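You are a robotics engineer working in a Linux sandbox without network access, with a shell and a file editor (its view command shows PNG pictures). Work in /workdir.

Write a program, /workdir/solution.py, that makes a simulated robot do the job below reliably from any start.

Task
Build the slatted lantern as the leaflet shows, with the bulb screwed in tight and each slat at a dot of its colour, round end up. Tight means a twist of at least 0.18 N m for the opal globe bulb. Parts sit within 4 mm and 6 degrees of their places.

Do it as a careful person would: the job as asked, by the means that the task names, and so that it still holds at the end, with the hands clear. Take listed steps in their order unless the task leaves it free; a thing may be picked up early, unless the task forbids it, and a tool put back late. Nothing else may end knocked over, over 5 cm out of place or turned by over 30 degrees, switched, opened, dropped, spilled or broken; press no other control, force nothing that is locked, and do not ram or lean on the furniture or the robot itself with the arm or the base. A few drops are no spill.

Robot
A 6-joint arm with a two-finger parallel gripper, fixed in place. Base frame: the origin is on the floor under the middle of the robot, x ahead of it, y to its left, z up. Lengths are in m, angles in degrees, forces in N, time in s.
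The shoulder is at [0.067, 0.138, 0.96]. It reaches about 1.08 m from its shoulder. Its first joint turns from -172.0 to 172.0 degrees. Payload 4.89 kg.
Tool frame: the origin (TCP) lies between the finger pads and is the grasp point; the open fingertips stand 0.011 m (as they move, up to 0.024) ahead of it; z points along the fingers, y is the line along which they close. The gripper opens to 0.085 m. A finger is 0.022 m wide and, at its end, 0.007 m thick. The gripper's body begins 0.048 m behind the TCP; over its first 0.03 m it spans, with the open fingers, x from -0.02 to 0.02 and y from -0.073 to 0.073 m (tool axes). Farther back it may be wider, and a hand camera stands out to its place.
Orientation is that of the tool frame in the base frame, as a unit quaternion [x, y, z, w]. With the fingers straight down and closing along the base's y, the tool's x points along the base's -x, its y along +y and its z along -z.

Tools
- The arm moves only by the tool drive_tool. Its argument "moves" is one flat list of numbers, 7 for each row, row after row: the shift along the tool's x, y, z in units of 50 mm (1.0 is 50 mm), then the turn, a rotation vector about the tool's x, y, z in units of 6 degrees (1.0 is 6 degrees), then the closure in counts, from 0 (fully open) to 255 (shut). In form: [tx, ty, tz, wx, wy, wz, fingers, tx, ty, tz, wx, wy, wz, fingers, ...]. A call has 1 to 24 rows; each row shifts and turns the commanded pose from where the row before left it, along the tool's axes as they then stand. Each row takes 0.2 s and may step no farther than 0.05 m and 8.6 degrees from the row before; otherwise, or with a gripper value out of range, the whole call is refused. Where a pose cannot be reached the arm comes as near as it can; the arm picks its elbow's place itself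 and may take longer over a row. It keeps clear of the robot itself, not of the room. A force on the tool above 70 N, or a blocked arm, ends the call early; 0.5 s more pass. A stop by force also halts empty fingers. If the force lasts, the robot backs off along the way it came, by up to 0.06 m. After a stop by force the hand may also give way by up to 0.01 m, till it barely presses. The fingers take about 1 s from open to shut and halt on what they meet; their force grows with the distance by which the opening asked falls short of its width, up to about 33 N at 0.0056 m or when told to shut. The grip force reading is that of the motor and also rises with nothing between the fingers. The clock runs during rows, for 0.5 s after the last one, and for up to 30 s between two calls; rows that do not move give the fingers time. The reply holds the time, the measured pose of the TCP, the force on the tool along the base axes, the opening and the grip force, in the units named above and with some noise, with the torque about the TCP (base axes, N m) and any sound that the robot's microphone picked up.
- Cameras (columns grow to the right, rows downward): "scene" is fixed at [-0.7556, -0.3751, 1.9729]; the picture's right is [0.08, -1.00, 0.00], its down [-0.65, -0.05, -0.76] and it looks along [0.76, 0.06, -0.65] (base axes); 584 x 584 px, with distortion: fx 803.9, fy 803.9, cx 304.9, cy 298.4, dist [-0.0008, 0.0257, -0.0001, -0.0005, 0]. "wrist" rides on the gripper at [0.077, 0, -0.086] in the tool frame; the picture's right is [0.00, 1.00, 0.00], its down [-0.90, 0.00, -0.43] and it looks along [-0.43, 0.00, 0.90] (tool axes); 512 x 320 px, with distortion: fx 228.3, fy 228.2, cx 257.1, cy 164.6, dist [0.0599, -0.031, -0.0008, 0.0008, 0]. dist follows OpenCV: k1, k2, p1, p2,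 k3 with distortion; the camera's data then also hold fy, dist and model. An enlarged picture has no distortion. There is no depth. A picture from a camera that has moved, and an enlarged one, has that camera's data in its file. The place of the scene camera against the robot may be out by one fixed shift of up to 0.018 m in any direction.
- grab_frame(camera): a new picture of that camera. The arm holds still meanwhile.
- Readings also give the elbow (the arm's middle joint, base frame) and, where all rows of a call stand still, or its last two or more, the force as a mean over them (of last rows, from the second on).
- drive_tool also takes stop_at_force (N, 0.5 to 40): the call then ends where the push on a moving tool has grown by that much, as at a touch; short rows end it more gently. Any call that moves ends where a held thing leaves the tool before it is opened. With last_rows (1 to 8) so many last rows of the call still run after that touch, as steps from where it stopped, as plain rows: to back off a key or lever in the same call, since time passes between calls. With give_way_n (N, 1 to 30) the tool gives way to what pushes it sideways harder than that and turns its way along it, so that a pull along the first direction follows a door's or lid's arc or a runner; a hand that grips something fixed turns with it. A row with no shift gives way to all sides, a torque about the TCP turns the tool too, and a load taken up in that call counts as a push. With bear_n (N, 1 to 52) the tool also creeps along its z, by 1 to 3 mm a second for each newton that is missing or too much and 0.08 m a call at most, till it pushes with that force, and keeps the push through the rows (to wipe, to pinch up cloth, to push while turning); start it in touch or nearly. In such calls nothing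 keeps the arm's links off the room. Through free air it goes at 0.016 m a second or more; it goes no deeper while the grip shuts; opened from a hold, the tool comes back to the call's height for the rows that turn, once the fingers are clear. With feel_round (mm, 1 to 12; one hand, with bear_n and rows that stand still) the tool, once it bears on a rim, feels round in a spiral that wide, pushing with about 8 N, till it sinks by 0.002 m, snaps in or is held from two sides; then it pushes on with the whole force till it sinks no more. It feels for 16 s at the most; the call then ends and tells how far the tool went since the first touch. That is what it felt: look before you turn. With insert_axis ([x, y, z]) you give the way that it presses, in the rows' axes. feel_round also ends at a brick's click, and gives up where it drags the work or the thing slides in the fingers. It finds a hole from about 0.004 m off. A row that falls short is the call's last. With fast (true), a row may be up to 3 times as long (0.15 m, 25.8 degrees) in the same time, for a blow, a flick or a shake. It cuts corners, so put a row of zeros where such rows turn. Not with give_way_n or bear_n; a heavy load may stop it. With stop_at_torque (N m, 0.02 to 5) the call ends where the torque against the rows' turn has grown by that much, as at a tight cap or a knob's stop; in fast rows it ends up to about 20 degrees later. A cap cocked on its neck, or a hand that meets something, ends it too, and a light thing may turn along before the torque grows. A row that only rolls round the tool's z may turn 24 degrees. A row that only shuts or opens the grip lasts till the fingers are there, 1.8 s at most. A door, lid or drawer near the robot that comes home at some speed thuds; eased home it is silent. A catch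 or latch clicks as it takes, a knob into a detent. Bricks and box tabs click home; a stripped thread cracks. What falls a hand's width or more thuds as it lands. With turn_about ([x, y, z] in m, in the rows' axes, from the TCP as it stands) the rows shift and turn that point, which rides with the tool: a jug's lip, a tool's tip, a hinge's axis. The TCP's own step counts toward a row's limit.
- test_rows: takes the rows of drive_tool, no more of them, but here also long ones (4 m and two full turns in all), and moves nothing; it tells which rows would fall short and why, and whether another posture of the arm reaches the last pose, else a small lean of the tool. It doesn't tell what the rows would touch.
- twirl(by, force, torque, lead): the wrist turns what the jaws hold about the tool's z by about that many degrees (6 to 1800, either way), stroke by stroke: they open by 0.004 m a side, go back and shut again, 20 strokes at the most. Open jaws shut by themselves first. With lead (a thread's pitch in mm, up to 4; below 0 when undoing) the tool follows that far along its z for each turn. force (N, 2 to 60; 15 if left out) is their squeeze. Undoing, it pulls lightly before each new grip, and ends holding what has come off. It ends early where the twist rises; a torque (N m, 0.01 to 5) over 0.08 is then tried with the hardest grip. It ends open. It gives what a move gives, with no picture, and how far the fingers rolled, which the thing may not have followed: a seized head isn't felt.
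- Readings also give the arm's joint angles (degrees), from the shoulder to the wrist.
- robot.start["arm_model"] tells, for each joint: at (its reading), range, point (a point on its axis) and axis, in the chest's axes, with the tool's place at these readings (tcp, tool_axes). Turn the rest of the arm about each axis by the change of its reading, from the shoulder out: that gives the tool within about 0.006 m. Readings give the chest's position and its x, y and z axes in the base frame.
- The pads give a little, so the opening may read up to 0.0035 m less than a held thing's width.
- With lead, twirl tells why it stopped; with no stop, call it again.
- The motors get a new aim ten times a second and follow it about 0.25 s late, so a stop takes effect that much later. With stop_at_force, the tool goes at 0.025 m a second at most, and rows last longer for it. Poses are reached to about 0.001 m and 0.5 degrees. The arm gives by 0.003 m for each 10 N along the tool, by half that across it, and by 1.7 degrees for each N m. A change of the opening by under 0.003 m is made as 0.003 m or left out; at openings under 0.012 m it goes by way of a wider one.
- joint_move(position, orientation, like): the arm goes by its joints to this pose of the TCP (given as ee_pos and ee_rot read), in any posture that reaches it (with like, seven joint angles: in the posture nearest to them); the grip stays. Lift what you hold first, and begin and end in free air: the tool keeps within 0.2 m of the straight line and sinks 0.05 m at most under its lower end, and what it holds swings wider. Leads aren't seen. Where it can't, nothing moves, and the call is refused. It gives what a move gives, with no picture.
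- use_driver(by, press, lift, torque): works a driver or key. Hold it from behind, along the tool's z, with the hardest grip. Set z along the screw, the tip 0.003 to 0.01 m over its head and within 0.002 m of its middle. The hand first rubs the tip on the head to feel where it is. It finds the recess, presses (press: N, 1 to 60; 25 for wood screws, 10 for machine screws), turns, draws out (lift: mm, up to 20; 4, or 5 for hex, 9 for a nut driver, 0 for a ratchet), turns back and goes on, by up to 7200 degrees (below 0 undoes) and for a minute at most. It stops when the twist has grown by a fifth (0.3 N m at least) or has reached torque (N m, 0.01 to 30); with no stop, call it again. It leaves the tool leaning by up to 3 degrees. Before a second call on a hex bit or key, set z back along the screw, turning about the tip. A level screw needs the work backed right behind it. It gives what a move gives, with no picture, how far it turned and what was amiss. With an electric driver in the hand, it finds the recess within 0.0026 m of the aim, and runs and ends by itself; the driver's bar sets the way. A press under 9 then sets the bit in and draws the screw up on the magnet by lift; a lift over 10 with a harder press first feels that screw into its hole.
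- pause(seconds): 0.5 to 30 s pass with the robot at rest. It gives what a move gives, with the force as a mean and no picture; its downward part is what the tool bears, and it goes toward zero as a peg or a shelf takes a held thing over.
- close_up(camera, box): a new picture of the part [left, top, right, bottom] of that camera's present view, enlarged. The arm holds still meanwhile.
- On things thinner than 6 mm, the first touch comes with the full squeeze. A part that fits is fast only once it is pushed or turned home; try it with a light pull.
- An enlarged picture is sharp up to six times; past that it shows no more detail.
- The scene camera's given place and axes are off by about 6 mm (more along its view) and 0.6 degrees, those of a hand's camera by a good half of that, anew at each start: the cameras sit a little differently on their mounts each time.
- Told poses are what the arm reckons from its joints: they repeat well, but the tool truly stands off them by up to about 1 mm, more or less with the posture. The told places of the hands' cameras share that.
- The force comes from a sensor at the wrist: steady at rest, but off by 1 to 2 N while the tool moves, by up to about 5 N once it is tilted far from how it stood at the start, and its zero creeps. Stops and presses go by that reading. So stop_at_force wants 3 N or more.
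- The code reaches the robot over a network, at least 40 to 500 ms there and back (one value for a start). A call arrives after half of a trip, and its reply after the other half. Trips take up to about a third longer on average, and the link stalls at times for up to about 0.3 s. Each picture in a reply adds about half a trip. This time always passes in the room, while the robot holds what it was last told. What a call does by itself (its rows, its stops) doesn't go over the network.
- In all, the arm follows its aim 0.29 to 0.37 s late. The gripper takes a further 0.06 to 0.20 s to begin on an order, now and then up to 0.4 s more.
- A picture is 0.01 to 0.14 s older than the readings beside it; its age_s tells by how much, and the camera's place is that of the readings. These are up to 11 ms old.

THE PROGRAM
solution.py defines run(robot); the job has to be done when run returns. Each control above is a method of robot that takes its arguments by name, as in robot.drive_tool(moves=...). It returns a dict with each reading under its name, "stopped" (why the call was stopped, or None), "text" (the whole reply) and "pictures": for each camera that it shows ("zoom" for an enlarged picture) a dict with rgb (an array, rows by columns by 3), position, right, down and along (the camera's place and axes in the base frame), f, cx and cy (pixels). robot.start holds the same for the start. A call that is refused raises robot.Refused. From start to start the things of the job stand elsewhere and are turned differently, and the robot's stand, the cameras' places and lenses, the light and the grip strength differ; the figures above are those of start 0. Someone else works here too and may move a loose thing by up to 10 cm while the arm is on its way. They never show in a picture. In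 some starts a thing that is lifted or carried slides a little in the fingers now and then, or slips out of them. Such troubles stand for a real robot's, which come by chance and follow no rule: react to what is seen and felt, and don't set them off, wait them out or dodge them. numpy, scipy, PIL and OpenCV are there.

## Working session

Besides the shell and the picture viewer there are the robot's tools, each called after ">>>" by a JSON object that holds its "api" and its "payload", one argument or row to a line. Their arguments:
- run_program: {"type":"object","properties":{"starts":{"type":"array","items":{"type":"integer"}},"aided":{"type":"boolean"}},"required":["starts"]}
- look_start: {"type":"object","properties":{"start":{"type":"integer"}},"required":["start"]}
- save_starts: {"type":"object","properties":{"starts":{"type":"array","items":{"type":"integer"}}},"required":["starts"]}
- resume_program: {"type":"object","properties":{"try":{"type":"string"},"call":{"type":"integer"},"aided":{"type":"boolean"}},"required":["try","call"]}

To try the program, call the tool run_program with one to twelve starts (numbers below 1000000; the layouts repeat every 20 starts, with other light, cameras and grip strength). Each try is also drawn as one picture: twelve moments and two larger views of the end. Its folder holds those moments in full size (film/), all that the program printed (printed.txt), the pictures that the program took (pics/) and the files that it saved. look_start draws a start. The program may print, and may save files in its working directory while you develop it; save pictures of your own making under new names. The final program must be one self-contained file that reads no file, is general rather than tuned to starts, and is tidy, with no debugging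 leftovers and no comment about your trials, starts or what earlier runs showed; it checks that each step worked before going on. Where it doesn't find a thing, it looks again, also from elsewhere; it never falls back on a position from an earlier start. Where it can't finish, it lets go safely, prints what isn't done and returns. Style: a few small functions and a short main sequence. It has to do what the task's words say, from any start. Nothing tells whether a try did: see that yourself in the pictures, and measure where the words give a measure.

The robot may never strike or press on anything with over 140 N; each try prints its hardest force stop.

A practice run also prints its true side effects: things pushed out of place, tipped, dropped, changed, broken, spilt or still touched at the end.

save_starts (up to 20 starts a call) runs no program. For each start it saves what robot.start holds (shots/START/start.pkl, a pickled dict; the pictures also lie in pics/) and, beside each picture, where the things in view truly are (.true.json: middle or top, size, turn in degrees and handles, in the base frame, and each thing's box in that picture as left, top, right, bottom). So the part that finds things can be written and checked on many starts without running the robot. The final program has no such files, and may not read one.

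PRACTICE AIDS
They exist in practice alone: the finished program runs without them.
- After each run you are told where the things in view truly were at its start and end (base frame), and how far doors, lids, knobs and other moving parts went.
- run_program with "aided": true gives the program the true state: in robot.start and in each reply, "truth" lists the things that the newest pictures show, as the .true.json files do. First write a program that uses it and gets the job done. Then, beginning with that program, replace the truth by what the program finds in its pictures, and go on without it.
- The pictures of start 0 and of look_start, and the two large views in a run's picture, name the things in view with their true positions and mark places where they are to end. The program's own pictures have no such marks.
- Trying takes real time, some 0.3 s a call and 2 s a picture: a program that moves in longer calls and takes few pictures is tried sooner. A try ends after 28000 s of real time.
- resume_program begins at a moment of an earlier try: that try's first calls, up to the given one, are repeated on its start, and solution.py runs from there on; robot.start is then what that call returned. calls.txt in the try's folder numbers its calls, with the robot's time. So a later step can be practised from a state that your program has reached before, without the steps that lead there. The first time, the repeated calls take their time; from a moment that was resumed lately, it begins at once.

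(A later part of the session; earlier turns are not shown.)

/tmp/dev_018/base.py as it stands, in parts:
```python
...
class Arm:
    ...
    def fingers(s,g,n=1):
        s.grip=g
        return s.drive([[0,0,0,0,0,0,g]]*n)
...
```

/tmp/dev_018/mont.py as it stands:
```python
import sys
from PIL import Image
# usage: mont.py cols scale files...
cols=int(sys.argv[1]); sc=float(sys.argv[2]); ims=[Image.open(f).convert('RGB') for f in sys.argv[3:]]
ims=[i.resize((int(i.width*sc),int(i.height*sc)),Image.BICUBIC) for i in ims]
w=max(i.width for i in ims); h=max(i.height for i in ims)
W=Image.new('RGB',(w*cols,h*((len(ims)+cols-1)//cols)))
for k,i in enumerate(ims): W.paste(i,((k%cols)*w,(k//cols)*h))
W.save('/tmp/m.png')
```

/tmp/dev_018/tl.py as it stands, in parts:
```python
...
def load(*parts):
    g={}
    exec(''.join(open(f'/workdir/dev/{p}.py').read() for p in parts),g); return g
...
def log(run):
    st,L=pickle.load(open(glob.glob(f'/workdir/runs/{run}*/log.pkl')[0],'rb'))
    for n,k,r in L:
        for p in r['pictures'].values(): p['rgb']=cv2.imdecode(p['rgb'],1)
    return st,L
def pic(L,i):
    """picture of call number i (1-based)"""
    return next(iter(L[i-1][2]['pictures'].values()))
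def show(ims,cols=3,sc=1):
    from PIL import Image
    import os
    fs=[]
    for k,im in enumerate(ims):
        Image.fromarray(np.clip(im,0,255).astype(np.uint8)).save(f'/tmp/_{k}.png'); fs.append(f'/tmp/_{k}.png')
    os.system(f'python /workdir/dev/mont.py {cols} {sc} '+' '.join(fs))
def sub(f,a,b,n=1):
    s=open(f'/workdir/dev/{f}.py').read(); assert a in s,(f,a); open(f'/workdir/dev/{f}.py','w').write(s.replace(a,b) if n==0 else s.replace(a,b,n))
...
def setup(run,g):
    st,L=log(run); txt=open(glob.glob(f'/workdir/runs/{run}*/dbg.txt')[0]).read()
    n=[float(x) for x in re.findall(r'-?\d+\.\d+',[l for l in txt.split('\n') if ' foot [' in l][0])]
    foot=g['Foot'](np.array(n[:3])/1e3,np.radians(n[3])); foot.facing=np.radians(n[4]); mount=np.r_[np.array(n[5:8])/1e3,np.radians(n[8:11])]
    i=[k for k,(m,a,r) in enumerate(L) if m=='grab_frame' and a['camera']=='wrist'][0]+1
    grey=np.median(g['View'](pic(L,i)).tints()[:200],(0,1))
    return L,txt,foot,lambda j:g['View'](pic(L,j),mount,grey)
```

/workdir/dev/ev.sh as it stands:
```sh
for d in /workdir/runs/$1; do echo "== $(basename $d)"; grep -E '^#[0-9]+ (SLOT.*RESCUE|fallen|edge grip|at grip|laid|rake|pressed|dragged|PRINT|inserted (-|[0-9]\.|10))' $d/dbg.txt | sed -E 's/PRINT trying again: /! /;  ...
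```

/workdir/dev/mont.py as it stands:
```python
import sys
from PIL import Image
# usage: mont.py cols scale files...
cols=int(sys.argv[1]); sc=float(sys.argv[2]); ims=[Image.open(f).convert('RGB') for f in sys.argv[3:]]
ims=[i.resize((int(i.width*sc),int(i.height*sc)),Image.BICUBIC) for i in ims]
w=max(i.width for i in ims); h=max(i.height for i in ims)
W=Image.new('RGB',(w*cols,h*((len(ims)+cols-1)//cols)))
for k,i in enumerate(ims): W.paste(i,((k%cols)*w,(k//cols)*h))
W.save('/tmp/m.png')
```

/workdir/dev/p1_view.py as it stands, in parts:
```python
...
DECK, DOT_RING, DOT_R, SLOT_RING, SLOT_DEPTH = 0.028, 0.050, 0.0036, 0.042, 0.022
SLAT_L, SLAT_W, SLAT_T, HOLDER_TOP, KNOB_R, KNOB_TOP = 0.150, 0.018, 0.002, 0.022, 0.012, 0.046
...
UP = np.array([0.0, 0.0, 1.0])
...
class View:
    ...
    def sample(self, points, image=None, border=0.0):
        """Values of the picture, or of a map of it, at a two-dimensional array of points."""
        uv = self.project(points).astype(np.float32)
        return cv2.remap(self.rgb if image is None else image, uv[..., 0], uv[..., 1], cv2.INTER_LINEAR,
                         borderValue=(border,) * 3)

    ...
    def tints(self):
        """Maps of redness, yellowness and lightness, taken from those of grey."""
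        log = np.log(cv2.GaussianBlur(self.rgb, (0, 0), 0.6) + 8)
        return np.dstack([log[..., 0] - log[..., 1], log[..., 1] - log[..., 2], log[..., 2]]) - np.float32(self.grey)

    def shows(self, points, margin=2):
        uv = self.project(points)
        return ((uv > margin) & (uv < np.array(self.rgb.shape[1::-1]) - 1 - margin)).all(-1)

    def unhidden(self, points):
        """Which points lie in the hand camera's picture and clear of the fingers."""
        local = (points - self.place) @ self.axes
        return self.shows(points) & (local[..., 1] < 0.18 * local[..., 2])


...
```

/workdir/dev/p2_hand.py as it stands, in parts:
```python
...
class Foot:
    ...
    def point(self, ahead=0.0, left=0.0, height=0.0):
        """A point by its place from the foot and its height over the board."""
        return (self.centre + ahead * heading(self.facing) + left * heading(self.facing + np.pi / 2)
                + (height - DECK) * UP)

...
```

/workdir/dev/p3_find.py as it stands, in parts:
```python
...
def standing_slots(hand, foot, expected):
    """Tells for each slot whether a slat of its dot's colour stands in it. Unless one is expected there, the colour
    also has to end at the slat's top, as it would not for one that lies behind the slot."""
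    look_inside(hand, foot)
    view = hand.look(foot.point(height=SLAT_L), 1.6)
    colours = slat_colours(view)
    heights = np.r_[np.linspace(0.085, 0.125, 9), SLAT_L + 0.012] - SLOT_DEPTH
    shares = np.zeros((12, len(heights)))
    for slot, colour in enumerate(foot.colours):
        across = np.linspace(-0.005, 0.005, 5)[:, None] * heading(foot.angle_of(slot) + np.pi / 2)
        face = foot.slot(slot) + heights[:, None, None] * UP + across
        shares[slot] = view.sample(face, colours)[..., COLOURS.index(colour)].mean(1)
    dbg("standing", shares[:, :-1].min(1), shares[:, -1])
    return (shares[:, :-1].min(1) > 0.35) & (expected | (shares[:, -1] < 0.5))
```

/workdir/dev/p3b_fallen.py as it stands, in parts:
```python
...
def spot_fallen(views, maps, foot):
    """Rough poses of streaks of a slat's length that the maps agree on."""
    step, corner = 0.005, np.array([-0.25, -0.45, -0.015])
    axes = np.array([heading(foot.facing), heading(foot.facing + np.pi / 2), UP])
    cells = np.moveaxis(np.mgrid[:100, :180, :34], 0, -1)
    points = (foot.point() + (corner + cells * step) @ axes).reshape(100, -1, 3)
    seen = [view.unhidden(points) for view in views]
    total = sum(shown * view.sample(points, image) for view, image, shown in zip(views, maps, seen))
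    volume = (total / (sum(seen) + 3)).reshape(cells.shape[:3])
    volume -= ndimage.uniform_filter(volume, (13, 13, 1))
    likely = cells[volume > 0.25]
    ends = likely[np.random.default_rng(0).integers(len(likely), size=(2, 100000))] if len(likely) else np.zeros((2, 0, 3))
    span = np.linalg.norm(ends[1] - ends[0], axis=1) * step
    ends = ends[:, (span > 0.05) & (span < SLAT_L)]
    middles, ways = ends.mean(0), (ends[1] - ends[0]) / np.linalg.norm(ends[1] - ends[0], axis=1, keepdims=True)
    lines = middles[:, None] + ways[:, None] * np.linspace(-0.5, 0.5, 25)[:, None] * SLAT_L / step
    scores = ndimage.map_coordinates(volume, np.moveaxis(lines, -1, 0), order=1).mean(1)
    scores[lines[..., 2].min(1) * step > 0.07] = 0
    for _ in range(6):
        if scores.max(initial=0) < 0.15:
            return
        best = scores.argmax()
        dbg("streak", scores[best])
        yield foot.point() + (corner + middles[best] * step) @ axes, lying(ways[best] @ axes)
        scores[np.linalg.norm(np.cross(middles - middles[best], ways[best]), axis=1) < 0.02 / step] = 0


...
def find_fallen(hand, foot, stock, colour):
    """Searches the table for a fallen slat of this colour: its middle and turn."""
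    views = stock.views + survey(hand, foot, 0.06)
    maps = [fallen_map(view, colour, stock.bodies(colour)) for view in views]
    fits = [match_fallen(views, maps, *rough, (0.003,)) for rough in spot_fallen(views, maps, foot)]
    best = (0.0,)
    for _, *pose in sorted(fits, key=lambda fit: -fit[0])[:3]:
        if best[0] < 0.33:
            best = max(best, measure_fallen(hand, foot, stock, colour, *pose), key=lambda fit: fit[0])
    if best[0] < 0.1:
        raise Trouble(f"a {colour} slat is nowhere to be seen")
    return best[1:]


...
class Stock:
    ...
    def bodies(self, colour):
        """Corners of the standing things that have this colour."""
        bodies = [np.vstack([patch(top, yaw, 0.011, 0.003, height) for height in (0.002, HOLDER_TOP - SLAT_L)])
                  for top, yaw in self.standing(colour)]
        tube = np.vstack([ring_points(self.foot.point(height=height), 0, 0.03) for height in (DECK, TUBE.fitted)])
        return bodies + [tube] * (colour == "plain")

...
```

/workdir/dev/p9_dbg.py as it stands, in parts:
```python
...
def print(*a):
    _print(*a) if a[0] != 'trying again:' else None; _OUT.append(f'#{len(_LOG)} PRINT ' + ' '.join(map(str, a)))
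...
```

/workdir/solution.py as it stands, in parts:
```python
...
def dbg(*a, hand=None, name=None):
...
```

>>> {"api": "run_program", "payload": {
  "starts": [21,24,30,33,35,27,37,25]
}}

```text
start 21: the program ran to its end; ended at 1877 s after 1074 calls; force stops 0; side effects: none; picture: runs/036_start21/film.png
truly, at the start (base frame, m): diffuser tube middle [0.307, -0.562, 0.809], turned -135.0 degrees; red slat middle [0.722, -0.295, 0.834], turned -45.0 degrees; plain slat middle [0.422, -0.481, 0.834], turned -45.0 degrees; blue slat middle [0.692, -0.324, 0.834], turned -45.0 degrees; red slat middle [0.452, -0.452, 0.834], turned -45.0 degrees; plain slat middle [0.393, -0.511, 0.834], turned -45.0 degrees; blue slat middle [0.752, -0.265, 0.834], turned -45.0 degrees; red slat middle [0.636, -0.268, 0.834], turned -45.0 degrees; plain slat middle [0.449, -0.568, 0.834], turned -45.0 degrees; blue slat middle [0.509, -0.508, 0.834], turned -45.0 degrees; red slat middle [0.479, -0.538, 0.834], turned -45.0 degrees; plain slat middle [0.666, -0.238, 0.834], turned -45.0 degrees; blue slat middle [0.695, -0.208, 0.834], turned -45.0 degrees; lantern lid middle [0.414, -0.659, 0.782], turned -135.0 degrees; opal globe bulb middle [0.784, -0.17, 0.791], turned -135.0 degrees; lantern foot middle [0.59, -0.406, 0.791], turned -135.0 degrees
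truly, at the end (base frame, m): diffuser tube middle [0.589, -0.405, 0.835], turned -108.0 degrees; red slat middle [0.62, -0.435, 0.84], turned -134.0 degrees; plain slat middle [0.549, -0.395, 0.84], turned -104.0 degrees; blue slat middle [0.63, -0.394, 0.84], turned -74.0 degrees; red slat middle [0.559, -0.376, 0.84], turned -134.0 degrees; plain slat middle [0.579, -0.445, 0.84], turned -14.0 degrees; blue slat middle [0.549, -0.417, 0.84], turned -75.0 degrees; red slat middle [0.619, -0.376, 0.84], turned -44.0 degrees; plain slat middle [0.565, -0.51, 0.764], turned -54.0 degrees; blue slat middle [0.578, -0.366, 0.84], turned 16.0 degrees; red slat middle [0.56, -0.436, 0.84], turned -45.0 degrees; plain slat middle [0.6, -0.365, 0.84], turned -14.0 degrees; blue slat middle [0.599, -0.459, 0.841], turned 36.0 degrees; lantern lid middle [0.414, -0.659, 0.782], turned -135.0 degrees; opal globe bulb middle [0.59, -0.405, 0.835], turned 46.0 degrees; lantern foot middle [0.589, -0.406, 0.791], turned -134.0 degrees
not done: slats, lid (2 of the slats are not in their slots)

start 24: the program ran to its end; ended at 1158 s after 722 calls; force stops 0; side effects: none; picture: runs/036_start24/film.png
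truly, at the start (base frame, m): diffuser tube middle [0.201, -0.526, 0.809], turned -135.0 degrees; red slat middle [0.616, -0.259, 0.834], turned -45.0 degrees; plain slat middle [0.316, -0.446, 0.834], turned -45.0 degrees; blue slat middle [0.586, -0.289, 0.834], turned -45.0 degrees; red slat middle [0.346, -0.416, 0.834], turned -45.0 degrees; plain slat middle [0.287, -0.476, 0.834], turned -45.0 degrees; blue slat middle [0.646, -0.23, 0.834], turned -45.0 degrees; red slat middle [0.53, -0.232, 0.834], turned -45.0 degrees; plain slat middle [0.343, -0.532, 0.834], turned -45.0 degrees; blue slat middle [0.403, -0.473, 0.834], turned -45.0 degrees; red slat middle [0.373, -0.503, 0.834], turned -45.0 degrees; plain slat middle [0.56, -0.203, 0.834], turned -45.0 degrees; blue slat middle [0.589, -0.173, 0.834], turned -45.0 degrees; lantern lid middle [0.308, -0.624, 0.782], turned -135.0 degrees; opal globe bulb middle [0.678, -0.134, 0.791], turned -135.0 degrees
truly, at the end (base frame, m): diffuser tube middle [0.484, -0.37, 0.835], turned -136.0 degrees; red slat middle [0.514, -0.401, 0.84], turned -135.0 degrees; plain slat middle [0.443, -0.36, 0.84], turned -105.0 degrees; blue slat middle [0.522, -0.36, 0.84], turned -75.0 degrees; red slat middle [0.454, -0.341, 0.84], turned -134.0 degrees; plain slat middle [0.524, -0.382, 0.84], turned -104.0 degrees; blue slat middle [0.442, -0.382, 0.84], turned -75.0 degrees; red slat middle [0.513, -0.341, 0.84], turned -45.0 degrees; plain slat middle [0.473, -0.412, 0.84], turned -15.0 degrees; blue slat middle [0.473, -0.331, 0.84], turned 15.0 degrees; red slat middle [0.454, -0.401, 0.84], turned -45.0 degrees; plain slat middle [0.494, -0.331, 0.84], turned -15.0 degrees; blue slat middle [0.495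, -0.412, 0.84], turned 15.0 degrees; lantern lid middle [0.308, -0.624, 0.782], turned -135.0 degrees; opal globe bulb middle [0.484, -0.371, 0.835], turned 46.0 degrees; lantern foot middle [0.483, -0.371, 0.791], turned -135.0 degrees
not done: slats, lid (2 of the slats are not in their slots)

start 30: the program ran to its end; ended at 736 s after 415 calls; force stops 0; side effects: none; picture: runs/036_start30/film.png
truly, at the start (base frame, m): diffuser tube middle [0.272, -0.526, 0.809], turned -135.0 degrees; red slat middle [0.687, -0.259, 0.834], turned -45.0 degrees; plain slat middle [0.387, -0.446, 0.834], turned -45.0 degrees; blue slat middle [0.657, -0.289, 0.834], turned -45.0 degrees; red slat middle [0.417, -0.416, 0.834], turned -45.0 degrees; plain slat middle [0.357, -0.476, 0.834], turned -45.0 degrees; blue slat middle [0.717, -0.23, 0.834], turned -45.0 degrees; red slat middle [0.601, -0.232, 0.834], turned -45.0 degrees; plain slat middle [0.414, -0.532, 0.834], turned -45.0 degrees; blue slat middle [0.473, -0.473, 0.834], turned -45.0 degrees; red slat middle [0.444, -0.502, 0.834], turned -45.0 degrees; plain slat middle [0.63, -0.203, 0.834], turned -45.0 degrees; blue slat middle [0.66, -0.173, 0.834], turned -45.0 degrees; lantern lid middle [0.379, -0.624, 0.782], turned -135.0 degrees; opal globe bulb middle [0.748, -0.134, 0.791], turned -135.0 degrees; lantern foot middle [0.554, -0.371, 0.791], turned -135.0 degrees
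truly, at the end (base frame, m): diffuser tube middle [0.554, -0.37, 0.835], turned -135.0 degrees; red slat middle [0.585, -0.399, 0.84], turned -133.0 degrees; plain slat middle [0.514, -0.361, 0.84], turned -104.0 degrees; blue slat middle [0.594, -0.359, 0.84], turned -74.0 degrees; red slat middle [0.524, -0.341, 0.84], turned -134.0 degrees; blue slat middle [0.514, -0.383, 0.84], turned -74.0 degrees; red slat middle [0.583, -0.34, 0.84], turned -44.0 degrees; plain slat middle [0.544, -0.411, 0.84], turned -14.0 degrees; blue slat middle [0.543, -0.33, 0.84], turned 16.0 degrees; red slat middle [0.525, -0.401, 0.84], turned -43.0 degrees; plain slat middle [0.564, -0.33, 0.84], turned -13.0 degrees; blue slat middle [0.566, -0.411, 0.84], turned 15.0 degrees; lantern lid middle [0.555, -0.371, 0.924], turned -135.0 degrees; lantern foot middle [0.554, -0.371, 0.791], turned -134.0 degrees; grey craft board middle [0.547, -0.363, 0.76], turned -135.0 degrees

start 33: the program ran to its end; ended at 866 s after 421 calls; force stops 0; side effects: none; picture: runs/036_start33/film.png
truly, at the start (base frame, m): diffuser tube middle [0.378, -0.42, 0.809], turned -135.0 degrees; red slat middle [0.793, -0.153, 0.834], turned -45.0 degrees; plain slat middle [0.493, -0.34, 0.834], turned -45.0 degrees; blue slat middle [0.763, -0.183, 0.834], turned -45.0 degrees; red slat middle [0.523, -0.31, 0.834], turned -45.0 degrees; plain slat middle [0.463, -0.37, 0.834], turned -45.0 degrees; blue slat middle [0.823, -0.124, 0.834], turned -45.0 degrees; red slat middle [0.707, -0.126, 0.834], turned -45.0 degrees; plain slat middle [0.52, -0.426, 0.834], turned -45.0 degrees; blue slat middle [0.579, -0.367, 0.834], turned -45.0 degrees; red slat middle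 [0.55, -0.397, 0.834], turned -45.0 degrees; plain slat middle [0.736, -0.097, 0.834], turned -45.0 degrees; blue slat middle [0.766, -0.067, 0.834], turned -45.0 degrees; lantern lid middle [0.485, -0.518, 0.782], turned -135.0 degrees; opal globe bulb middle [0.855, -0.028, 0.791], turned -135.0 degrees; lantern foot middle [0.66, -0.265, 0.791], turned -135.0 degrees
truly, at the end (base frame, m): diffuser tube middle [0.66, -0.264, 0.835], turned -135.0 degrees; plain slat middle [0.62, -0.255, 0.84], turned -104.0 degrees; blue slat middle [0.701, -0.253, 0.84], turned -74.0 degrees; red slat middle [0.63, -0.236, 0.84], turned -133.0 degrees; plain slat middle [0.701, -0.274, 0.84], turned -104.0 degrees; blue slat middle [0.62, -0.276, 0.84], turned -73.0 degrees; red slat middle [0.689, -0.234, 0.84], turned -43.0 degrees; plain slat middle [0.651, -0.305, 0.84], turned -14.0 degrees; blue slat middle [0.649, -0.224, 0.84], turned 16.0 degrees; red slat middle [0.631, -0.295, 0.84], turned -43.0 degrees; plain slat middle [0.67, -0.224, 0.84], turned -14.0 degrees; blue slat middle [0.672, -0.305, 0.84], turned 16.0 degrees; lantern lid middle [0.66, -0.265, 0.924], turned -135.0 degrees; lantern foot middle [0.66, -0.265, 0.791], turned -134.0 degrees; grey craft board middle [0.653, -0.258, 0.76], turned -135.0 degrees

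start 35: the program ran to its end; ended at 804 s after 427 calls; force stops 0; side effects: none; picture: runs/036_start35/film.png
truly, at the start (base frame, m): diffuser tube middle [0.413, -0.455, 0.809], turned -135.0 degrees; red slat middle [0.828, -0.189, 0.834], turned -45.0 degrees; plain slat middle [0.528, -0.375, 0.834], turned -45.0 degrees; blue slat middle [0.799, -0.218, 0.834], turned -45.0 degrees; red slat middle [0.558, -0.346, 0.834], turned -45.0 degrees; plain slat middle [0.499, -0.405, 0.834], turned -45.0 degrees; blue slat middle [0.858, -0.159, 0.834], turned -45.0 degrees; red slat middle [0.742, -0.162, 0.834], turned -45.0 degrees; plain slat middle [0.555, -0.462, 0.834], turned -45.0 degrees; blue slat middle [0.615, -0.402, 0.834], turned -45.0 degrees; red slat middle [0.585, -0.432, 0.834], turned -45.0 degrees; plain slat middle [0.772, -0.132, 0.834], turned -45.0 degrees; blue slat middle [0.801, -0.102, 0.834], turned -45.0 degrees; lantern lid middle [0.52, -0.553, 0.782], turned -135.0 degrees; opal globe bulb middle [0.89, -0.063, 0.791], turned -135.0 degrees
truly, at the end (base frame, m): diffuser tube middle [0.696, -0.3, 0.835], turned -135.0 degrees; red slat middle [0.726, -0.329, 0.84], turned -133.0 degrees; plain slat middle [0.655, -0.29, 0.84], turned -104.0 degrees; blue slat middle [0.736, -0.288, 0.84], turned -74.0 degrees; red slat middle [0.665, -0.271, 0.84], turned -134.0 degrees; red slat middle [0.725, -0.27, 0.84], turned -42.0 degrees; plain slat middle [0.686, -0.341, 0.84], turned -14.0 degrees; blue slat middle [0.684, -0.259, 0.84], turned 17.0 degrees; red slat middle [0.667, -0.33, 0.84], turned -43.0 degrees; plain slat middle [0.706, -0.259, 0.84], turned -13.0 degrees; blue slat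 middle [0.655, -0.312, 0.84], turned -74.0 degrees; lantern lid middle [0.695, -0.3, 0.924], turned -135.0 degrees; lantern foot middle [0.696, -0.3, 0.791], turned -134.0 degrees; grey craft board middle [0.689, -0.293, 0.76], turned -135.0 degrees

start 27: the program ran to its end; ended at 1119 s after 490 calls; force stops 0; side effects: none; picture: runs/036_start27/film.png
truly, at the start (base frame, m): diffuser tube middle [0.272, -0.455, 0.809], turned -135.0 degrees; red slat middle [0.687, -0.188, 0.834], turned -45.0 degrees; plain slat middle [0.387, -0.375, 0.834], turned -45.0 degrees; blue slat middle [0.657, -0.218, 0.834], turned -45.0 degrees; red slat middle [0.417, -0.345, 0.834], turned -45.0 degrees; plain slat middle [0.357, -0.405, 0.834], turned -45.0 degrees; blue slat middle [0.717, -0.159, 0.834], turned -45.0 degrees; red slat middle [0.601, -0.162, 0.834], turned -45.0 degrees; plain slat middle [0.414, -0.461, 0.834], turned -45.0 degrees; blue slat middle [0.473, -0.402, 0.834], turned -45.0 degrees; red slat middle [0.444, -0.432, 0.834], turned -45.0 degrees; plain slat middle [0.63, -0.132, 0.834], turned -45.0 degrees; blue slat middle [0.66, -0.102, 0.834], turned -45.0 degrees; lantern lid middle [0.379, -0.553, 0.782], turned -135.0 degrees; opal globe bulb middle [0.748, -0.063, 0.791], turned -135.0 degrees; lantern foot middle [0.554, -0.3, 0.791], turned -135.0 degrees
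truly, at the end (base frame, m): diffuser tube middle [0.554, -0.299, 0.835], turned -134.0 degrees; red slat middle [0.586, -0.33, 0.84], turned -134.0 degrees; plain slat middle [0.514, -0.29, 0.84], turned -105.0 degrees; blue slat middle [0.596, -0.288, 0.84], turned -74.0 degrees; red slat middle [0.523, -0.269, 0.84], turned -134.0 degrees; plain slat middle [0.595, -0.31, 0.84], turned -104.0 degrees; blue slat middle [0.514, -0.312, 0.84], turned -74.0 degrees; red slat middle [0.583, -0.269, 0.84], turned -43.0 degrees; plain slat middle [0.544, -0.341, 0.84], turned -14.0 degrees; blue slat middle [0.543, -0.259, 0.84], turned 16.0 degrees; red slat middle [0.525, -0.33, 0.84], turned -44.0 degrees; plain slat middle [0.564, -0.259, 0.84], turned -14.0 degrees; lantern lid middle [0.554, -0.299, 0.924], turned -150.0 degrees; lantern foot middle [0.554, -0.3, 0.791], turned -134.0 degrees; grey craft board middle [0.547, -0.293, 0.76], turned -135.0 degrees

start 37: the program ran to its end; ended at 1129 s after 619 calls; force stops 0; side effects: none; picture: runs/036_start37/film.png
truly, at the start (base frame, m): diffuser tube middle [0.271, -0.385, 0.809], turned -135.0 degrees; red slat middle [0.687, -0.118, 0.834], turned -45.0 degrees; plain slat middle [0.387, -0.305, 0.834], turned -45.0 degrees; blue slat middle [0.657, -0.148, 0.834], turned -45.0 degrees; red slat middle [0.417, -0.275, 0.834], turned -45.0 degrees; plain slat middle [0.357, -0.334, 0.834], turned -45.0 degrees; blue slat middle [0.717, -0.088, 0.834], turned -45.0 degrees; red slat middle [0.601, -0.091, 0.834], turned -45.0 degrees; plain slat middle [0.414, -0.391, 0.834], turned -45.0 degrees; blue slat middle [0.473, -0.331, 0.834], turned -45.0 degrees; red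 slat middle [0.444, -0.361, 0.834], turned -45.0 degrees; plain slat middle [0.63, -0.061, 0.834], turned -45.0 degrees; blue slat middle [0.66, -0.032, 0.834], turned -45.0 degrees; lantern lid middle [0.379, -0.482, 0.782], turned -135.0 degrees; opal globe bulb middle [0.748, 0.007, 0.791], turned -135.0 degrees; lantern foot middle [0.554, -0.229, 0.791], turned -135.0 degrees
truly, at the end (base frame, m): diffuser tube middle [0.555, -0.229, 0.835], turned -135.0 degrees; plain slat middle [0.514, -0.219, 0.84], turned -104.0 degrees; red slat middle [0.524, -0.2, 0.84], turned -134.0 degrees; plain slat middle [0.595, -0.239, 0.84], turned -104.0 degrees; blue slat middle [0.514, -0.241, 0.84], turned -74.0 degrees; red slat middle [0.584, -0.199, 0.84], turned -44.0 degrees; plain slat middle [0.544, -0.27, 0.84], turned -14.0 degrees; blue slat middle [0.542, -0.189, 0.84], turned 16.0 degrees; red slat middle [0.525, -0.26, 0.84], turned -43.0 degrees; plain slat middle [0.564, -0.188, 0.84], turned 167.0 degrees; lantern lid middle [0.555, -0.229, 0.924], turned -135.0 degrees; lantern foot middle [0.554, -0.229, 0.791], turned -134.0 degrees; grey craft board middle [0.547, -0.222, 0.76], turned -135.0 degrees

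start 25: the program ran to its end; ended at 786 s after 421 calls; force stops 0; side effects: none; picture: runs/036_start25/film.png
truly, at the start (base frame, m): diffuser tube middle [0.342, -0.597, 0.809], turned -135.0 degrees; red slat middle [0.758, -0.33, 0.834], turned -45.0 degrees; plain slat middle [0.458, -0.517, 0.834], turned -45.0 degrees; blue slat middle [0.728, -0.36, 0.834], turned -45.0 degrees; red slat middle [0.487, -0.487, 0.834], turned -45.0 degrees; plain slat middle [0.428, -0.546, 0.834], turned -45.0 degrees; blue slat middle [0.787, -0.3, 0.834], turned -45.0 degrees; red slat middle [0.671, -0.303, 0.834], turned -45.0 degrees; plain slat middle [0.485, -0.603, 0.834], turned -45.0 degrees; blue slat middle [0.544, -0.544, 0.834], turned -45.0 degrees; red slat middle [0.514, -0.573, 0.834], turned -45.0 degrees; plain slat middle [0.701, -0.273, 0.834], turned -45.0 degrees; blue slat middle [0.731, -0.244, 0.834], turned -45.0 degrees; lantern lid middle [0.45, -0.694, 0.782], turned -135.0 degrees; opal globe bulb middle [0.819, -0.205, 0.791], turned -135.0 degrees; lantern foot middle [0.625, -0.441, 0.791], turned -135.0 degrees
truly, at the end (base frame, m): diffuser tube middle [0.625, -0.441, 0.835], turned -135.0 degrees; plain slat middle [0.584, -0.431, 0.84], turned -104.0 degrees; red slat middle [0.594, -0.411, 0.84], turned -134.0 degrees; blue slat middle [0.637, -0.482, 0.84], turned 16.0 degrees; plain slat middle [0.615, -0.484, 0.84], turned -14.0 degrees; blue slat middle [0.613, -0.401, 0.84], turned 17.0 degrees; red slat middle [0.596, -0.472, 0.84], turned -43.0 degrees; plain slat middle [0.635, -0.4, 0.84], turned -13.0 degrees; blue slat middle [0.585, -0.453, 0.84], turned -73.0 degrees; lantern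 lid middle [0.625, -0.441, 0.924], turned -135.0 degrees; lantern foot middle [0.625, -0.441, 0.791], turned -134.0 degrees; grey craft board middle [0.618, -0.434, 0.76], turned -135.0 degrees
```

```bash
cd /workdir; sh dev/ev.sh '036*' 120 30 | sed 's/ true.*//'; grep -E 'standing|SLOT' runs/036_start24/dbg.txt | sed -n '18,30p' | cut -c1-170
```

```text
== 036_start21
#82 ! (stopped in row 6; the commanded pose is now the measured one)
#175 inserted 8.5 [-1.0 0.4 0.6]
#291 ! (stopped in row 8; the commanded pose is now the measured one)
#308 SLOT 8 plain RESCUE
#328 fallen plain 0.0 [355.8 -332.1 750.7] tilt 89.6 way 43.6
#336 fallen plain 0.0 [381.4 -316.8 768.3] tilt 121.8 way 49.7
#344 fallen plain 0.0 [383.5 -315.6 777.0] tilt 89.8 way -135.0
#344 ! a plain slat is nowhere to be seen
#361 SLOT 8 plain RESCUE
#381 fallen plain 0.0 [364.0 -328.0 731.4] tilt 79.4 way 44.2
#389 fallen plain 0.0 [359.4 -349.6 811.5] tilt 43.2 way 35.4
#397 fallen plain 0.0 [358.7 -343.9 783.9] tilt 68.5 way 40.6
#397 ! a plain slat is nowhere to be seen
#414 SLOT 8 plain RESCUE
#434 fallen plain 0.0 [368.0 -330.3 777.8] tilt 91.2 way -134.6
#442 fallen plain 0.0 [378.4 -328.0 809.3] tilt 90.3 way -135.0
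#450 fallen plain 0.0 [361.7 -346.8 806.9] tilt 58.0 way 49.1
#450 ! a plain slat is nowhere to be seen
#467 SLOT 8 plain RESCUE
#487 fallen plain 0.0 [410.9 -284.7 757.6] tilt 108.0 way -136.5
#495 fallen plain 0.0 [384.5 -314.9 776.8] tilt 90.3 way 45.0
#503 fallen plain 0.0 [379.7 -304.1 825.0] tilt 83.1 way -128.2
#503 ! a plain slat is nowhere to be seen
#544 SLOT 11 plain RESCUE
#564 fallen plain 0.0 [327.5 -365.2 740.4] tilt 89.4 way -135.1
#572 fallen plain 0.0 [377.3 -320.3 780.8] tilt 96.9 way -132.6
#580 fallen plain 0.0 [346.1 -353.3 775.6] tilt 91.8 way -134.4
#580 ! a plain slat is nowhere to be seen
#619 SLOT 11 plain RESCUE
#639 fallen plain 0.0 [421.1 -289.5 827.8] tilt 167.5 way 117.8
== 036_start24
#358 SLOT 3 blue RESCUE
#378 fallen blue 0.3 [472.9 -332.5 842.0] tilt 0.5 way 104.4
#390 ! there is no room to take up the fallen slat
#407 SLOT 3 blue RESCUE
#427 fallen blue 0.3 [472.7 -333.0 841.9] tilt 0.7 way 105.5
#433 at grip [-0.3 0.3 0.1] [0.0 0.1 0.8]
#513 SLOT 6 blue RESCUE
#533 fallen blue 0.4 [444.1 -382.1 842.1] tilt 0.7 way -166.4
#539 at grip [-0.1 -1.0 -0.7] [0.2 -0.1 0.5]
#571 SLOT 3 blue RESCUE
#591 fallen blue 0.3 [471.7 -329.6 841.5] tilt 0.7 way 15.3
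#603 ! there is no room to take up the fallen slat
#620 SLOT 3 blue RESCUE
#640 fallen blue 0.4 [442.8 -381.7 841.5] tilt 0.5 way -166.7
#652 ! there is no room to take up the fallen slat
#669 SLOT 3 blue RESCUE
#689 fallen blue 0.4 [442.9 -381.8 841.6] tilt 0.5 way -167.1
#701 ! there is no room to take up the fallen slat
#718 PRINT not done: slats, lid (2 of the slats are not in their slots)
== 036_start25
== 036_start27
#83 ! (stopped in row 4; the commanded pose is now the measured one)
#430 ! (stopped in row 8; the commanded pose is now the measured one)
== 036_start30
== 036_start33
== 036_start35
#148 inserted 4.5 [-0.4 -0.6 0.9]
== 036_start37
#216 inserted 2.2 [0.0 -0.3 0.2]
#224 inserted 0.0 [-0.2 -0.5 0.0]
#230 inserted 0.0 [-0.2 -0.6 0.5]
#236 inserted -0.2 [0.2 -0.1 0.0]
#236 ! the slat does not go into its slot
#254 SLOT 2 plain RESCUE
#274 fallen plain 0.6 [643.2 -174.7 761.9] tilt 90.1 way -28.7
#282 edge grip [0.0 20.8 62.2] tilt 30.1 way -119.9
#288 at grip [-0.5 -0.4 -4.2] [-0.7 -0.2 1.8]
#296 laid [0.9 -0.8 -0.6] [-0.4 -0.6 -0.6]
#307 fallen plain 0.6 [410.9 -472.8 794.8] tilt 63.3 way -164.7
#313 at grip [-0.1 0.8 -0.6] [-2.0 0.5 -1.1]
#318 ! the slat's lower end is not to be seen
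#336 SLOT 2 plain RESCUE
#356 fallen plain 0.5 [255.2 -508.9 753.2] tilt 98.9 way -174.4
#367 edge grip [0.0 20.8 2.2] tilt 38.9 way 225.0
#372 at grip [0.4 -0.6 -1.2] [-1.2 0.2 -0.9]
#380 laid [-0.4 -0.5 -0.4] [-0.1 -0.6 0.2]
#391 fallen plain 0.7 [408.1 -482.1 796.0] tilt 62.4 way 179.9
#397 at grip [-0.4 -0.2 -1.2] [-1.9 -0.1 -1.2]
#322 standing [0.88 0.95 1.00 0.00 1.00 1.00 0.00 1.00 1.00 0.00 1.00 1.00] [0.00 0.00 0.00 0.00 0.00 0.00 0.00 0.00 0.00 0.00 0.00 0.00]
#322 SLOT 3 blue 
#346 standing [0.97 0.89 1.00 0.24 1.00 1.00 0.00 1.00 1.00 0.00 1.00 1.00] [0.00 0.00 0.00 0.00 0.00 0.00 0.00 0.00 0.00 0.00 0.00 0.00]
#358 SLOT 3 blue RESCUE
#395 standing [0.94 0.95 1.00 0.29 1.00 1.00 0.00 1.00 1.00 0.00 1.00 1.00] [0.00 0.00 0.00 0.00 0.00 0.00 0.00 0.00 0.00 0.00 0.00 0.00]
#407 SLOT 3 blue RESCUE
#455 standing [0.92 0.95 1.00 0.43 1.00 1.00 0.00 1.00 1.00 0.00 1.00 1.00] [0.00 0.00 0.00 0.02 0.00 0.00 0.00 0.00 0.00 0.00 0.00 0.00]
#455 SLOT 6 blue 
#477 standing [0.97 0.99 1.00 0.49 1.00 1.00 0.48 1.00 1.00 0.00 1.00 1.00] [0.00 0.00 0.00 0.00 0.00 0.00 0.00 0.00 0.00 0.00 0.00 0.00]
#477 SLOT 9 blue 
#501 standing [1.00 1.00 1.00 0.38 1.00 1.00 0.32 1.00 1.00 1.00 1.00 1.00] [0.00 0.00 0.00 0.00 0.00 0.00 0.00 0.00 0.00 0.00 0.00 0.00]
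#513 SLOT 6 blue RESCUE
#559 standing [1.00 1.00 1.00 0.27 1.00 1.00 0.19 1.00 1.00 0.99 1.00 1.00] [0.00 0.00 0.00 0.00 0.00 0.00 0.00 0.00 0.00 0.00 0.00 0.00]
```

```bash
cd /workdir/dev; cat > /tmp/a.py <<'EOF'
from tl import *
g=load('p1_view','p2_hand','p3_find'); g['dbg']=lambda *a,**k:None
L,txt,foot,view=setup('036_start24',g)
v=view(559); C=g['slat_colours'](v)
L2,txt2,foot2,view2=setup('036_start21',g)
ims=[v.rgb,C*255]+[view2(i).rgb for i in (300,302,304,312,314,316)]
w=view2(314); ims+= [g['slat_colours'](w)*255]
show(ims,3,.9)
T=v.tints()
for slot in (3,6):
    h=np.linspace(0.085,0.145,13)-0.022; p=foot.slot(slot)+h[:,None,None]*g['UP']+np.zeros((1,1,3))
    print(v.sample(p,T)[:,0].T, v.sample(p)[::3,0])
EOF
/tmp/py /tmp/a.py
```

```text
[[-0.12 -0.13 -0.14 -0.12 -0.15 -0.18 -0.21 -0.23 -0.24 -0.26 -0.27 -0.29 -0.37]
 [-0.09 -0.1  -0.1  -0.12 -0.14 -0.17 -0.19 -0.18 -0.19 -0.2  -0.2  -0.21 -0.27]
 [-1.25 -1.21 -1.07 -0.83 -0.62 -0.5  -0.42 -0.35 -0.27 -0.22 -0.17 -0.14  0.09]] [[ 28.16  29.63  28.16]
 [ 46.19  47.66  47.72]
 [ 61.73  71.89  76.89]
 [ 72.54  87.85  94.85]
 [ 77.93 108.63 127.36]]
[[-0.12 -0.14 -0.14 -0.16 -0.16 -0.17 -0.2  -0.21 -0.26 -0.26 -0.29 -0.3  -0.31]
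 [-0.08 -0.1  -0.1  -0.1  -0.12 -0.14 -0.16 -0.19 -0.2  -0.22 -0.23 -0.24 -0.25]
 [-1.22 -1.14 -1.02 -0.89 -0.72 -0.61 -0.5  -0.47 -0.42 -0.39 -0.34 -0.33 -0.32]] [[30.07 31.69 30.06]
 [42.   46.   44.25]
 [59.84 67.84 70.81]
 [58.13 71.3  78.99]
 [57.85 74.41 84.91]]
```

View /tmp/m.png

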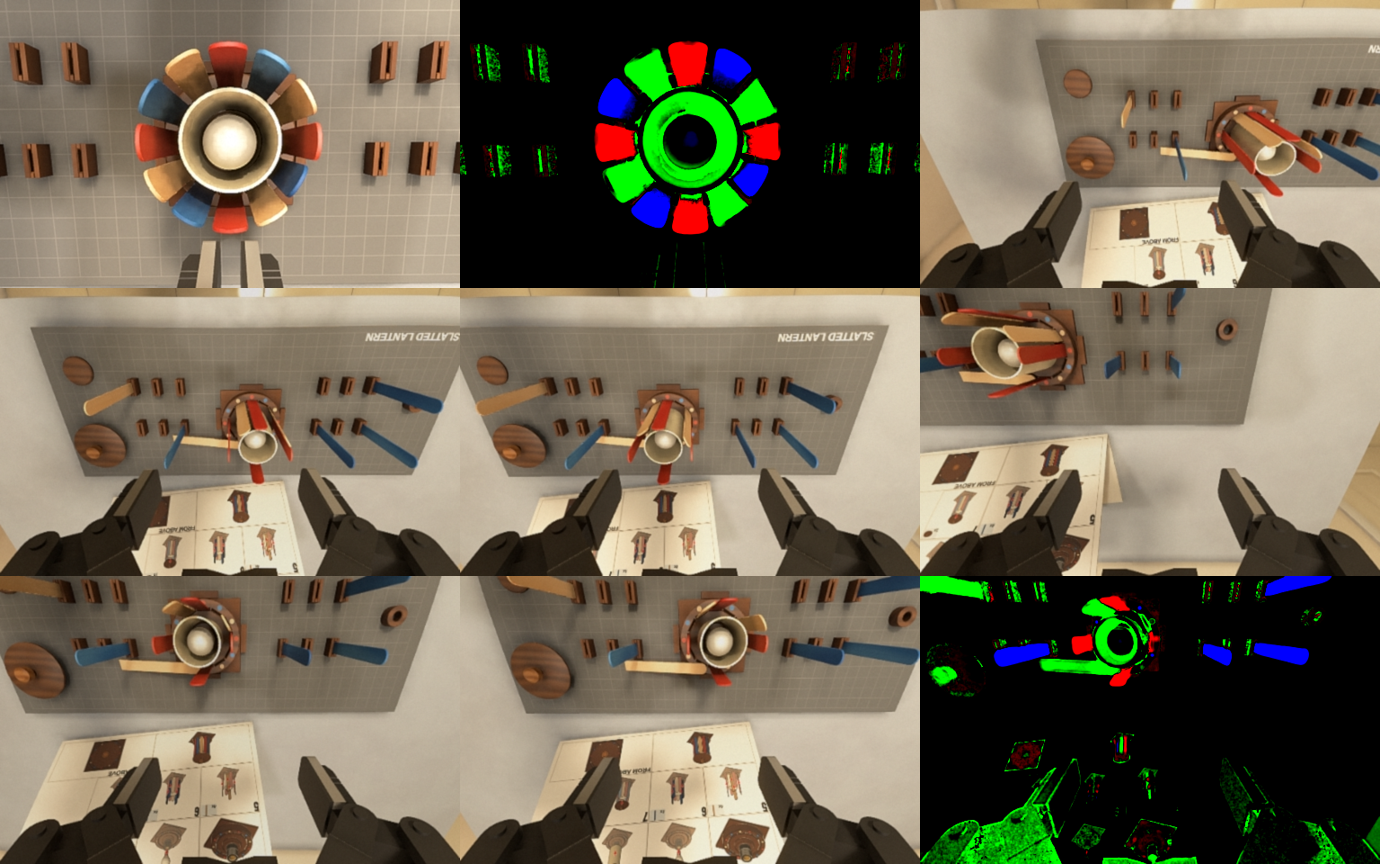

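```bash
cd /workdir/dev; cat > /tmp/e.py <<'EOF'
from tl import *
sub('p3_find','''    """Tells for each slot whether a slat of its dot's colour stands in it. Unless one is expected there, the colour
    also has to end at the slat's top, as it would not for one that lies behind the slot."""''','''    """Tells for each slot whether a slat of its dot's colour stands in it. Unless one is expected there, the colour
    has to go all the way down and to end at the slat's top, as it would not for one that lies behind the slot."""''')
sub('p3_find','np.r_[np.linspace(0.085, 0.125, 9), SLAT_L + 0.012] - SLOT_DEPTH','np.r_[np.linspace(0.085, 0.13, 10), SLAT_L + 0.012] - SLOT_DEPTH')
sub('p3_find','''    dbg("standing", shares[:, :-1].min(1), shares[:, -1])
    return (shares[:, :-1].min(1) > 0.35) & (expected | (shares[:, -1] < 0.5))''','''    lower, upper, beyond = shares[:, :6].min(1), shares[:, 6:-1].mean(1), shares[:, -1]
    dbg("standing", upper, lower, beyond)
    return (upper > 0.5) & (expected | (lower > 0.2) & (beyond < 0.5))''')
EOF
/tmp/py /tmp/e.py; grep -E '^#(307|308|320|328) ' ../runs/036_start21/dbg.txt | grep -v ' fit ' | cut -c1-100 | head -20
cat > /tmp/a.py <<'EOF'
from tl import *
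g=load('p1_view','p2_hand','p3_find','p3b_fallen'); g['dbg']=lambda *a,**k:None; UP=g['UP']
L,txt,foot,view=setup('036_start21',g)
i0=[k for k,(m,a,r) in enumerate(L) if m=='close_up'][1:8]
foot.colours=g['read_dots'](foot,[(view(k+1),0,0) for k in i0])
I=[i for i in range(296,321) if L[i-1][0]=='grab_frame']; print(I); vs=[view(i) for i in I]
s=g['Stock'](foot); s.filled=np.array([0,1,1,0,1,1,0,1,0,0,1,0],bool)
sp=g['spot_slats'](vs[:6],foot); s.slats={c:[t for k,t in sp if k==c] for c in g['COLOURS']}; print({c:len(v) for c,v in s.slats.items()})
maps=[g['fallen_map'](v,'plain',s.bodies('plain')) for v in vs]
g['dbg']=lambda *a,**k:print(*a)
for m,t in g['spot_fallen'](vs,maps,foot): d=m-foot.point(); print(np.array([d@U*1e3+25,d@V*1e3,d[2]*1e3]),t.apply(UP))
show([np.dstack([m*255]*3)*.6+v.rgb*.4 for m,v in zip(maps,vs)],4,.65)
EOF
/tmp/py /tmp/a.py
```

```text
#308 stock {'red': 0, 'plain': 1, 'blue': 4} 12
#308 SLOT 8 plain RESCUE
#320 streak 0.43
#320 rolls 0.37 0.04
#320 streak 0.43
#320 rolls 0.35 0.05
#320 streak 0.42
#320 rolls 0.36 0.05
#320 streak 0.35
#320 rolls 0.32 0.06
#320 streak 0.32
#320 rolls 0.26 0.03
#320 streak 0.32
#320 rolls 0.25 0.05
#328 rolls 0.02 0.01
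#328 fallen plain 0.02 [355.82 -332.12 750.79] tilt 89.66 way 43.62 true []
[298, 300, 302, 304, 306, 308, 310, 312, 314, 316, 318, 320]
{'red': 0, 'plain': 1, 'blue': 4}
streak 0.4288624533765881
[-185.28 -106.95  -15.  ] [-0.71 -0.71  0.  ]
streak 0.42347945198984716
[-180.27 -104.46   22.5 ] [-0.71 -0.7   0.08]
streak 0.4222114008835986
[-175.29 -109.48   52.5 ] [ 0.71  0.7  -0.06]
streak 0.3724102920946378
[-180.82 -314.46   15.  ] [-0.71 -0.71  0.  ]
streak 0.3317956949758305
[ 74.78 -85.13  10.  ] [-0.69 -0.68 -0.24]
streak 0.322059325925055
[-170.42 -159.49   82.5 ] [-0.   -0.21  0.98]
```

View /tmp/m.png

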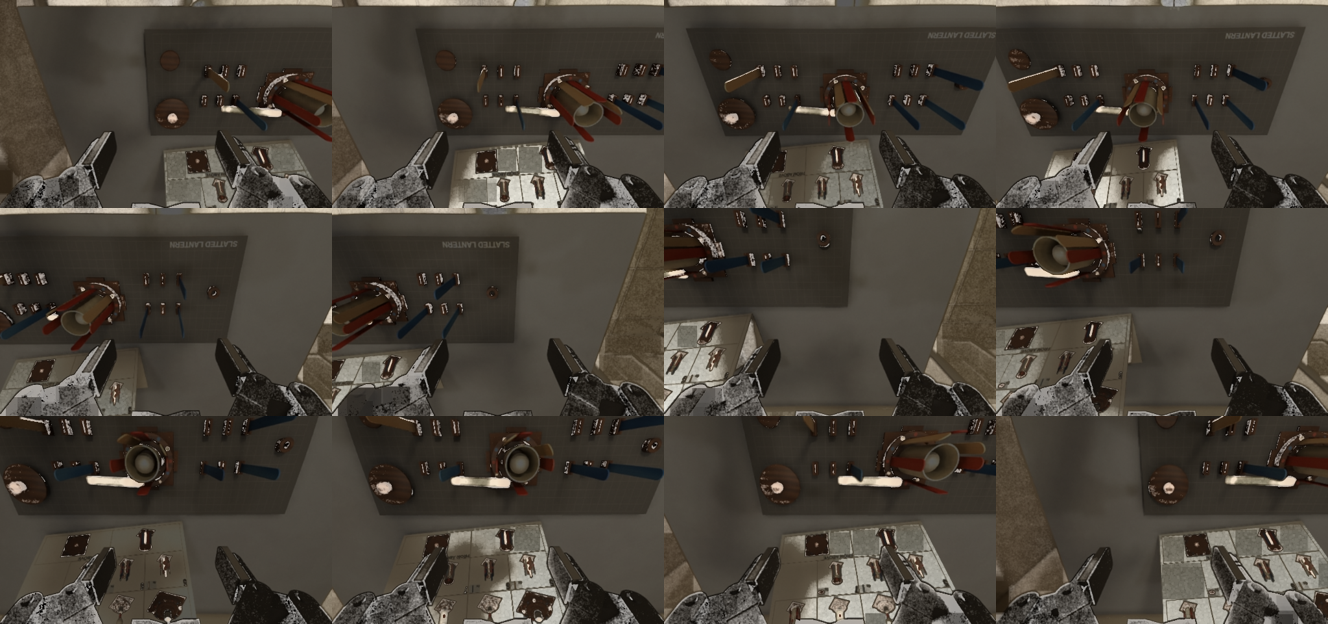

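```bash
cd /workdir/dev; cat > /tmp/e.py <<'EOF'
from tl import *
sub('p1_view','''        """Which points lie in the hand camera's picture and clear of the fingers."""''','''        """Which points lie well inside the hand camera's picture and clear of the fingers."""''')
sub('p1_view','return self.shows(points) & (local','return self.shows(points, 16) & (local')
sub('p3b_fallen','for _ in range(6):\n        if scores','for _ in range(8):\n        if scores')
sub('p3b_fallen','key=lambda fit: -fit[0])[:3]:','key=lambda fit: -fit[0]):')
EOF
/tmp/py /tmp/e.py; /tmp/py /tmp/a.py | tail -12; cd ../runs; sed -n '/^#20[0-9] SLOT/,/^#24[0-9] standing/p' 036_start37/dbg.txt | cut -c1-150 | head -40; grep -E '^#(31[3-9]) ' 036_start37/dbg.txt | cut -c1-150; for r in 21 27; do grep -B3 -A12 -E '^#(82|83|430) STOP' 036_start$r/dbg.txt | grep -v ' round \| stock' | cut -c1-130; done
```

```text
streak 0.3052564377395381
[ 64.78 -82.6   30.  ] [0.68 0.67 0.29]
streak 0.270245286872045
[ 79.79 -80.14 -10.  ] [-0.71 -0.71  0.  ]
streak 0.26585831752118017
[  59.69 -117.59   57.5 ] [0.12 0.32 0.94]
streak 0.26343150620792033
[ 62.41 -32.6   67.5 ] [-0.11  0.17  0.98]
streak 0.2613594624482735
[ 62.26 -92.6   50.  ] [0.52 0.59 0.62]
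streak 0.21827671679284813
[ 57.3  -75.08  92.5 ] [ 0.47  0.36 -0.81]
#313 at grip [-0.10 0.84 -0.65] [-2.00 0.50 -1.10]
#314 taken | w 2.0 p [343.10 -491.50 831.10]
#318 PRINT trying again: the slat's lower end is not to be seen
#318 LOST | w 2.0 p [343.10 -491.50 999.30]
#319 STOP stopped in row 15: the force on the tool changed b
#80 gripped | w 56.4 p [306.70 -561.50 838.50]
#81 carry tube
#82 STOP stopped in row 6: the held thing left the tool; th
#82 PRINT trying again: the hand did not arrive (stopped in row 6: the held thing left the tool; the commanded pose is now the mea
#82 LOST | w 52.0 p [344.70 -456.50 868.90]
#99 located tube 0.74
#109 gripped | w 57.3 p [348.10 -513.50 837.80]
#110 carry tube
#112 hover | w 57.3 p [589.70 -405.70 979.30]
#114 STOP stopped in row 24: the force on the tool changed b
#80 gripped | w 56.4 p [271.40 -455.50 837.80]
#81 carry tube
#83 STOP stopped in row 4: the held thing left the tool; th
#83 PRINT trying again: the hand did not arrive (stopped in row 4: the held thing left the tool; the commanded pose is now the mea
#83 LOST | w 51.7 p [457.80 -202.50 948.40]
#100 located tube 0.88
#110 gripped | w 56.8 p [465.10 -202.10 838.60]
#111 carry tube
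#113 hover | w 56.8 p [554.10 -298.20 979.10]
#115 STOP stopped in row 24: the force on the tool changed b
--
#428 gripped | w 23.7 p [379.20 -551.30 806.80]
#429 carry lid
#430 STOP stopped in row 8: the held thing left the tool; th
#430 PRINT trying again: the hand did not arrive (stopped in row 8: the held thing left the tool; the commanded pose is now the me
#430 LOST | w 0.0 p [285.90 -418.20 836.70]
#447 located lid 0.91
#457 gripped | w 23.2 p [306.00 -459.30 810.60]
#459 carry lid
#461 hover | w 23.2 p [553.90 -298.00 987.50]
#462 STOP stopped in row 18: the force on the tool changed b
```

```bash
cd /workdir/runs; awk -F'[# ]' '$2>=196 && $2<=242' 036_start37/dbg.txt | cut -c1-130 | grep -v STOP; echo; awk -F'[# ]' '$2>=136 && $2<=160' 036_start35/dbg.txt | cut -c1-130| grep -v STOP; cd ../dev; cat > /tmp/a.py <<'EOF'
from tl import *
st,L=log('036_start37')
I=[i for i in list(range(204,238))+[317,318] if L[i-1][0]=='close_up']; print(I)
show([pic(L,i)['rgb'] for i in I],5,.55)
EOF
/tmp/py /tmp/a.py
```

```text
#196 standing [0.00 1.00 0.00 0.00 1.00 0.00 0.00 1.00 0.00 0.00 1.00 0.00] [0.00 0.00 0.00 0.00 0.00 0.00 0.00 0.00 0.00 0.00 0.0
#196 SLOT 2 plain 
#200 slat plain [630.55 -62.81 907.47] -44.04 0.00 0.75
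#203 gripped | w 2.0 p [629.90 -62.80 898.50]
#205 tip 140.00 -4.80 0.19 0.27
#205 carry
#207 held | w 2.0 p [572.00 -153.50 948.50]
#208 tip 140.00 -6.80 0.33 0.19
#210 tip 140.00 -3.80 0.47 0.19
#213 aim [0.05 0.10] 3.54 0.02 1.01 -0.77
#215 aim [0.09 0.11] 3.54 0.02 -0.37 -0.11
#216 inserted 2.22 [0.00 -0.30 0.20] | w 2.0 p [560.50 -187.10 924.40]
#218 tip 137.78 -6.00 0.31 0.20
#221 aim [0.11 0.00] 3.53 0.02 0.65 0.63
#223 aim [0.10 0.06] 3.53 0.02 -0.30 -0.72
#224 inserted 0.00 [-0.20 -0.50 0.00] | w 2.0 p [558.30 -186.80 924.40]
#226 tip 137.78 -3.40 0.55 0.20
#229 aim [0.00 -0.05] 3.53 0.01 0.20 -0.06
#230 inserted 0.00 [-0.20 -0.60 0.50] | w 2.0 p [560.80 -187.90 924.40]
#232 tip 137.78 -3.00 0.31 0.21
#235 aim [-0.11 -0.12] 3.53 0.01 0.08 0.29
#236 inserted -0.20 [0.20 -0.10 0.00] | w 2.0 p [561.70 -187.80 924.60]
#236 PRINT trying again: the slat does not go into its slot
#236 LOST | w 2.0 p [561.70 -187.80 924.60]
#242 standing [0.00 1.00 0.00 0.00 1.00 0.00 0.00 1.00 0.00 0.00 1.00 0.00] [0.00 0.00 0.00 0.00 0.00 0.00 0.00 0.00 0.00 0.00 0.0

#137 tip 140.00 -1.40 -0.10 1.19
#137 carry
#139 held | w 2.1 p [639.00 -247.00 947.60]
#140 tip 140.00 -2.20 -0.28 1.18
#142 tip 140.00 -2.20 -0.24 1.17
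#145 aim [-0.17 -0.10] 3.49 0.02 -0.89 -0.07
#147 aim [-0.30 0.02] 3.51 0.02 0.44 0.47
#148 inserted 4.50 [-0.40 -0.60 0.90] | w 2.1 p [667.40 -270.70 921.60]
#150 tip 135.50 -1.00 -0.27 1.18
#153 aim [-0.24 -0.13] 3.50 0.02 -0.73 1.19
#155 aim [-0.32 -0.00] 3.49 0.02 -0.04 0.42
#156 inserted 13.90 [0.40 -0.50 0.50] | w 2.1 p [666.00 -271.00 907.70]
#160 standing [0.00 1.00 0.00 0.00 1.00 0.00 0.00 0.00 0.00 0.00 0.00 0.00] [0.00 0.00 0.00 0.00 0.00 0.00 0.00 0.00 0.00 0.00 0.0
#160 SLOT 7 red 
[205, 208, 210, 213, 215, 218, 221, 223, 226, 229, 232, 235, 318]
```

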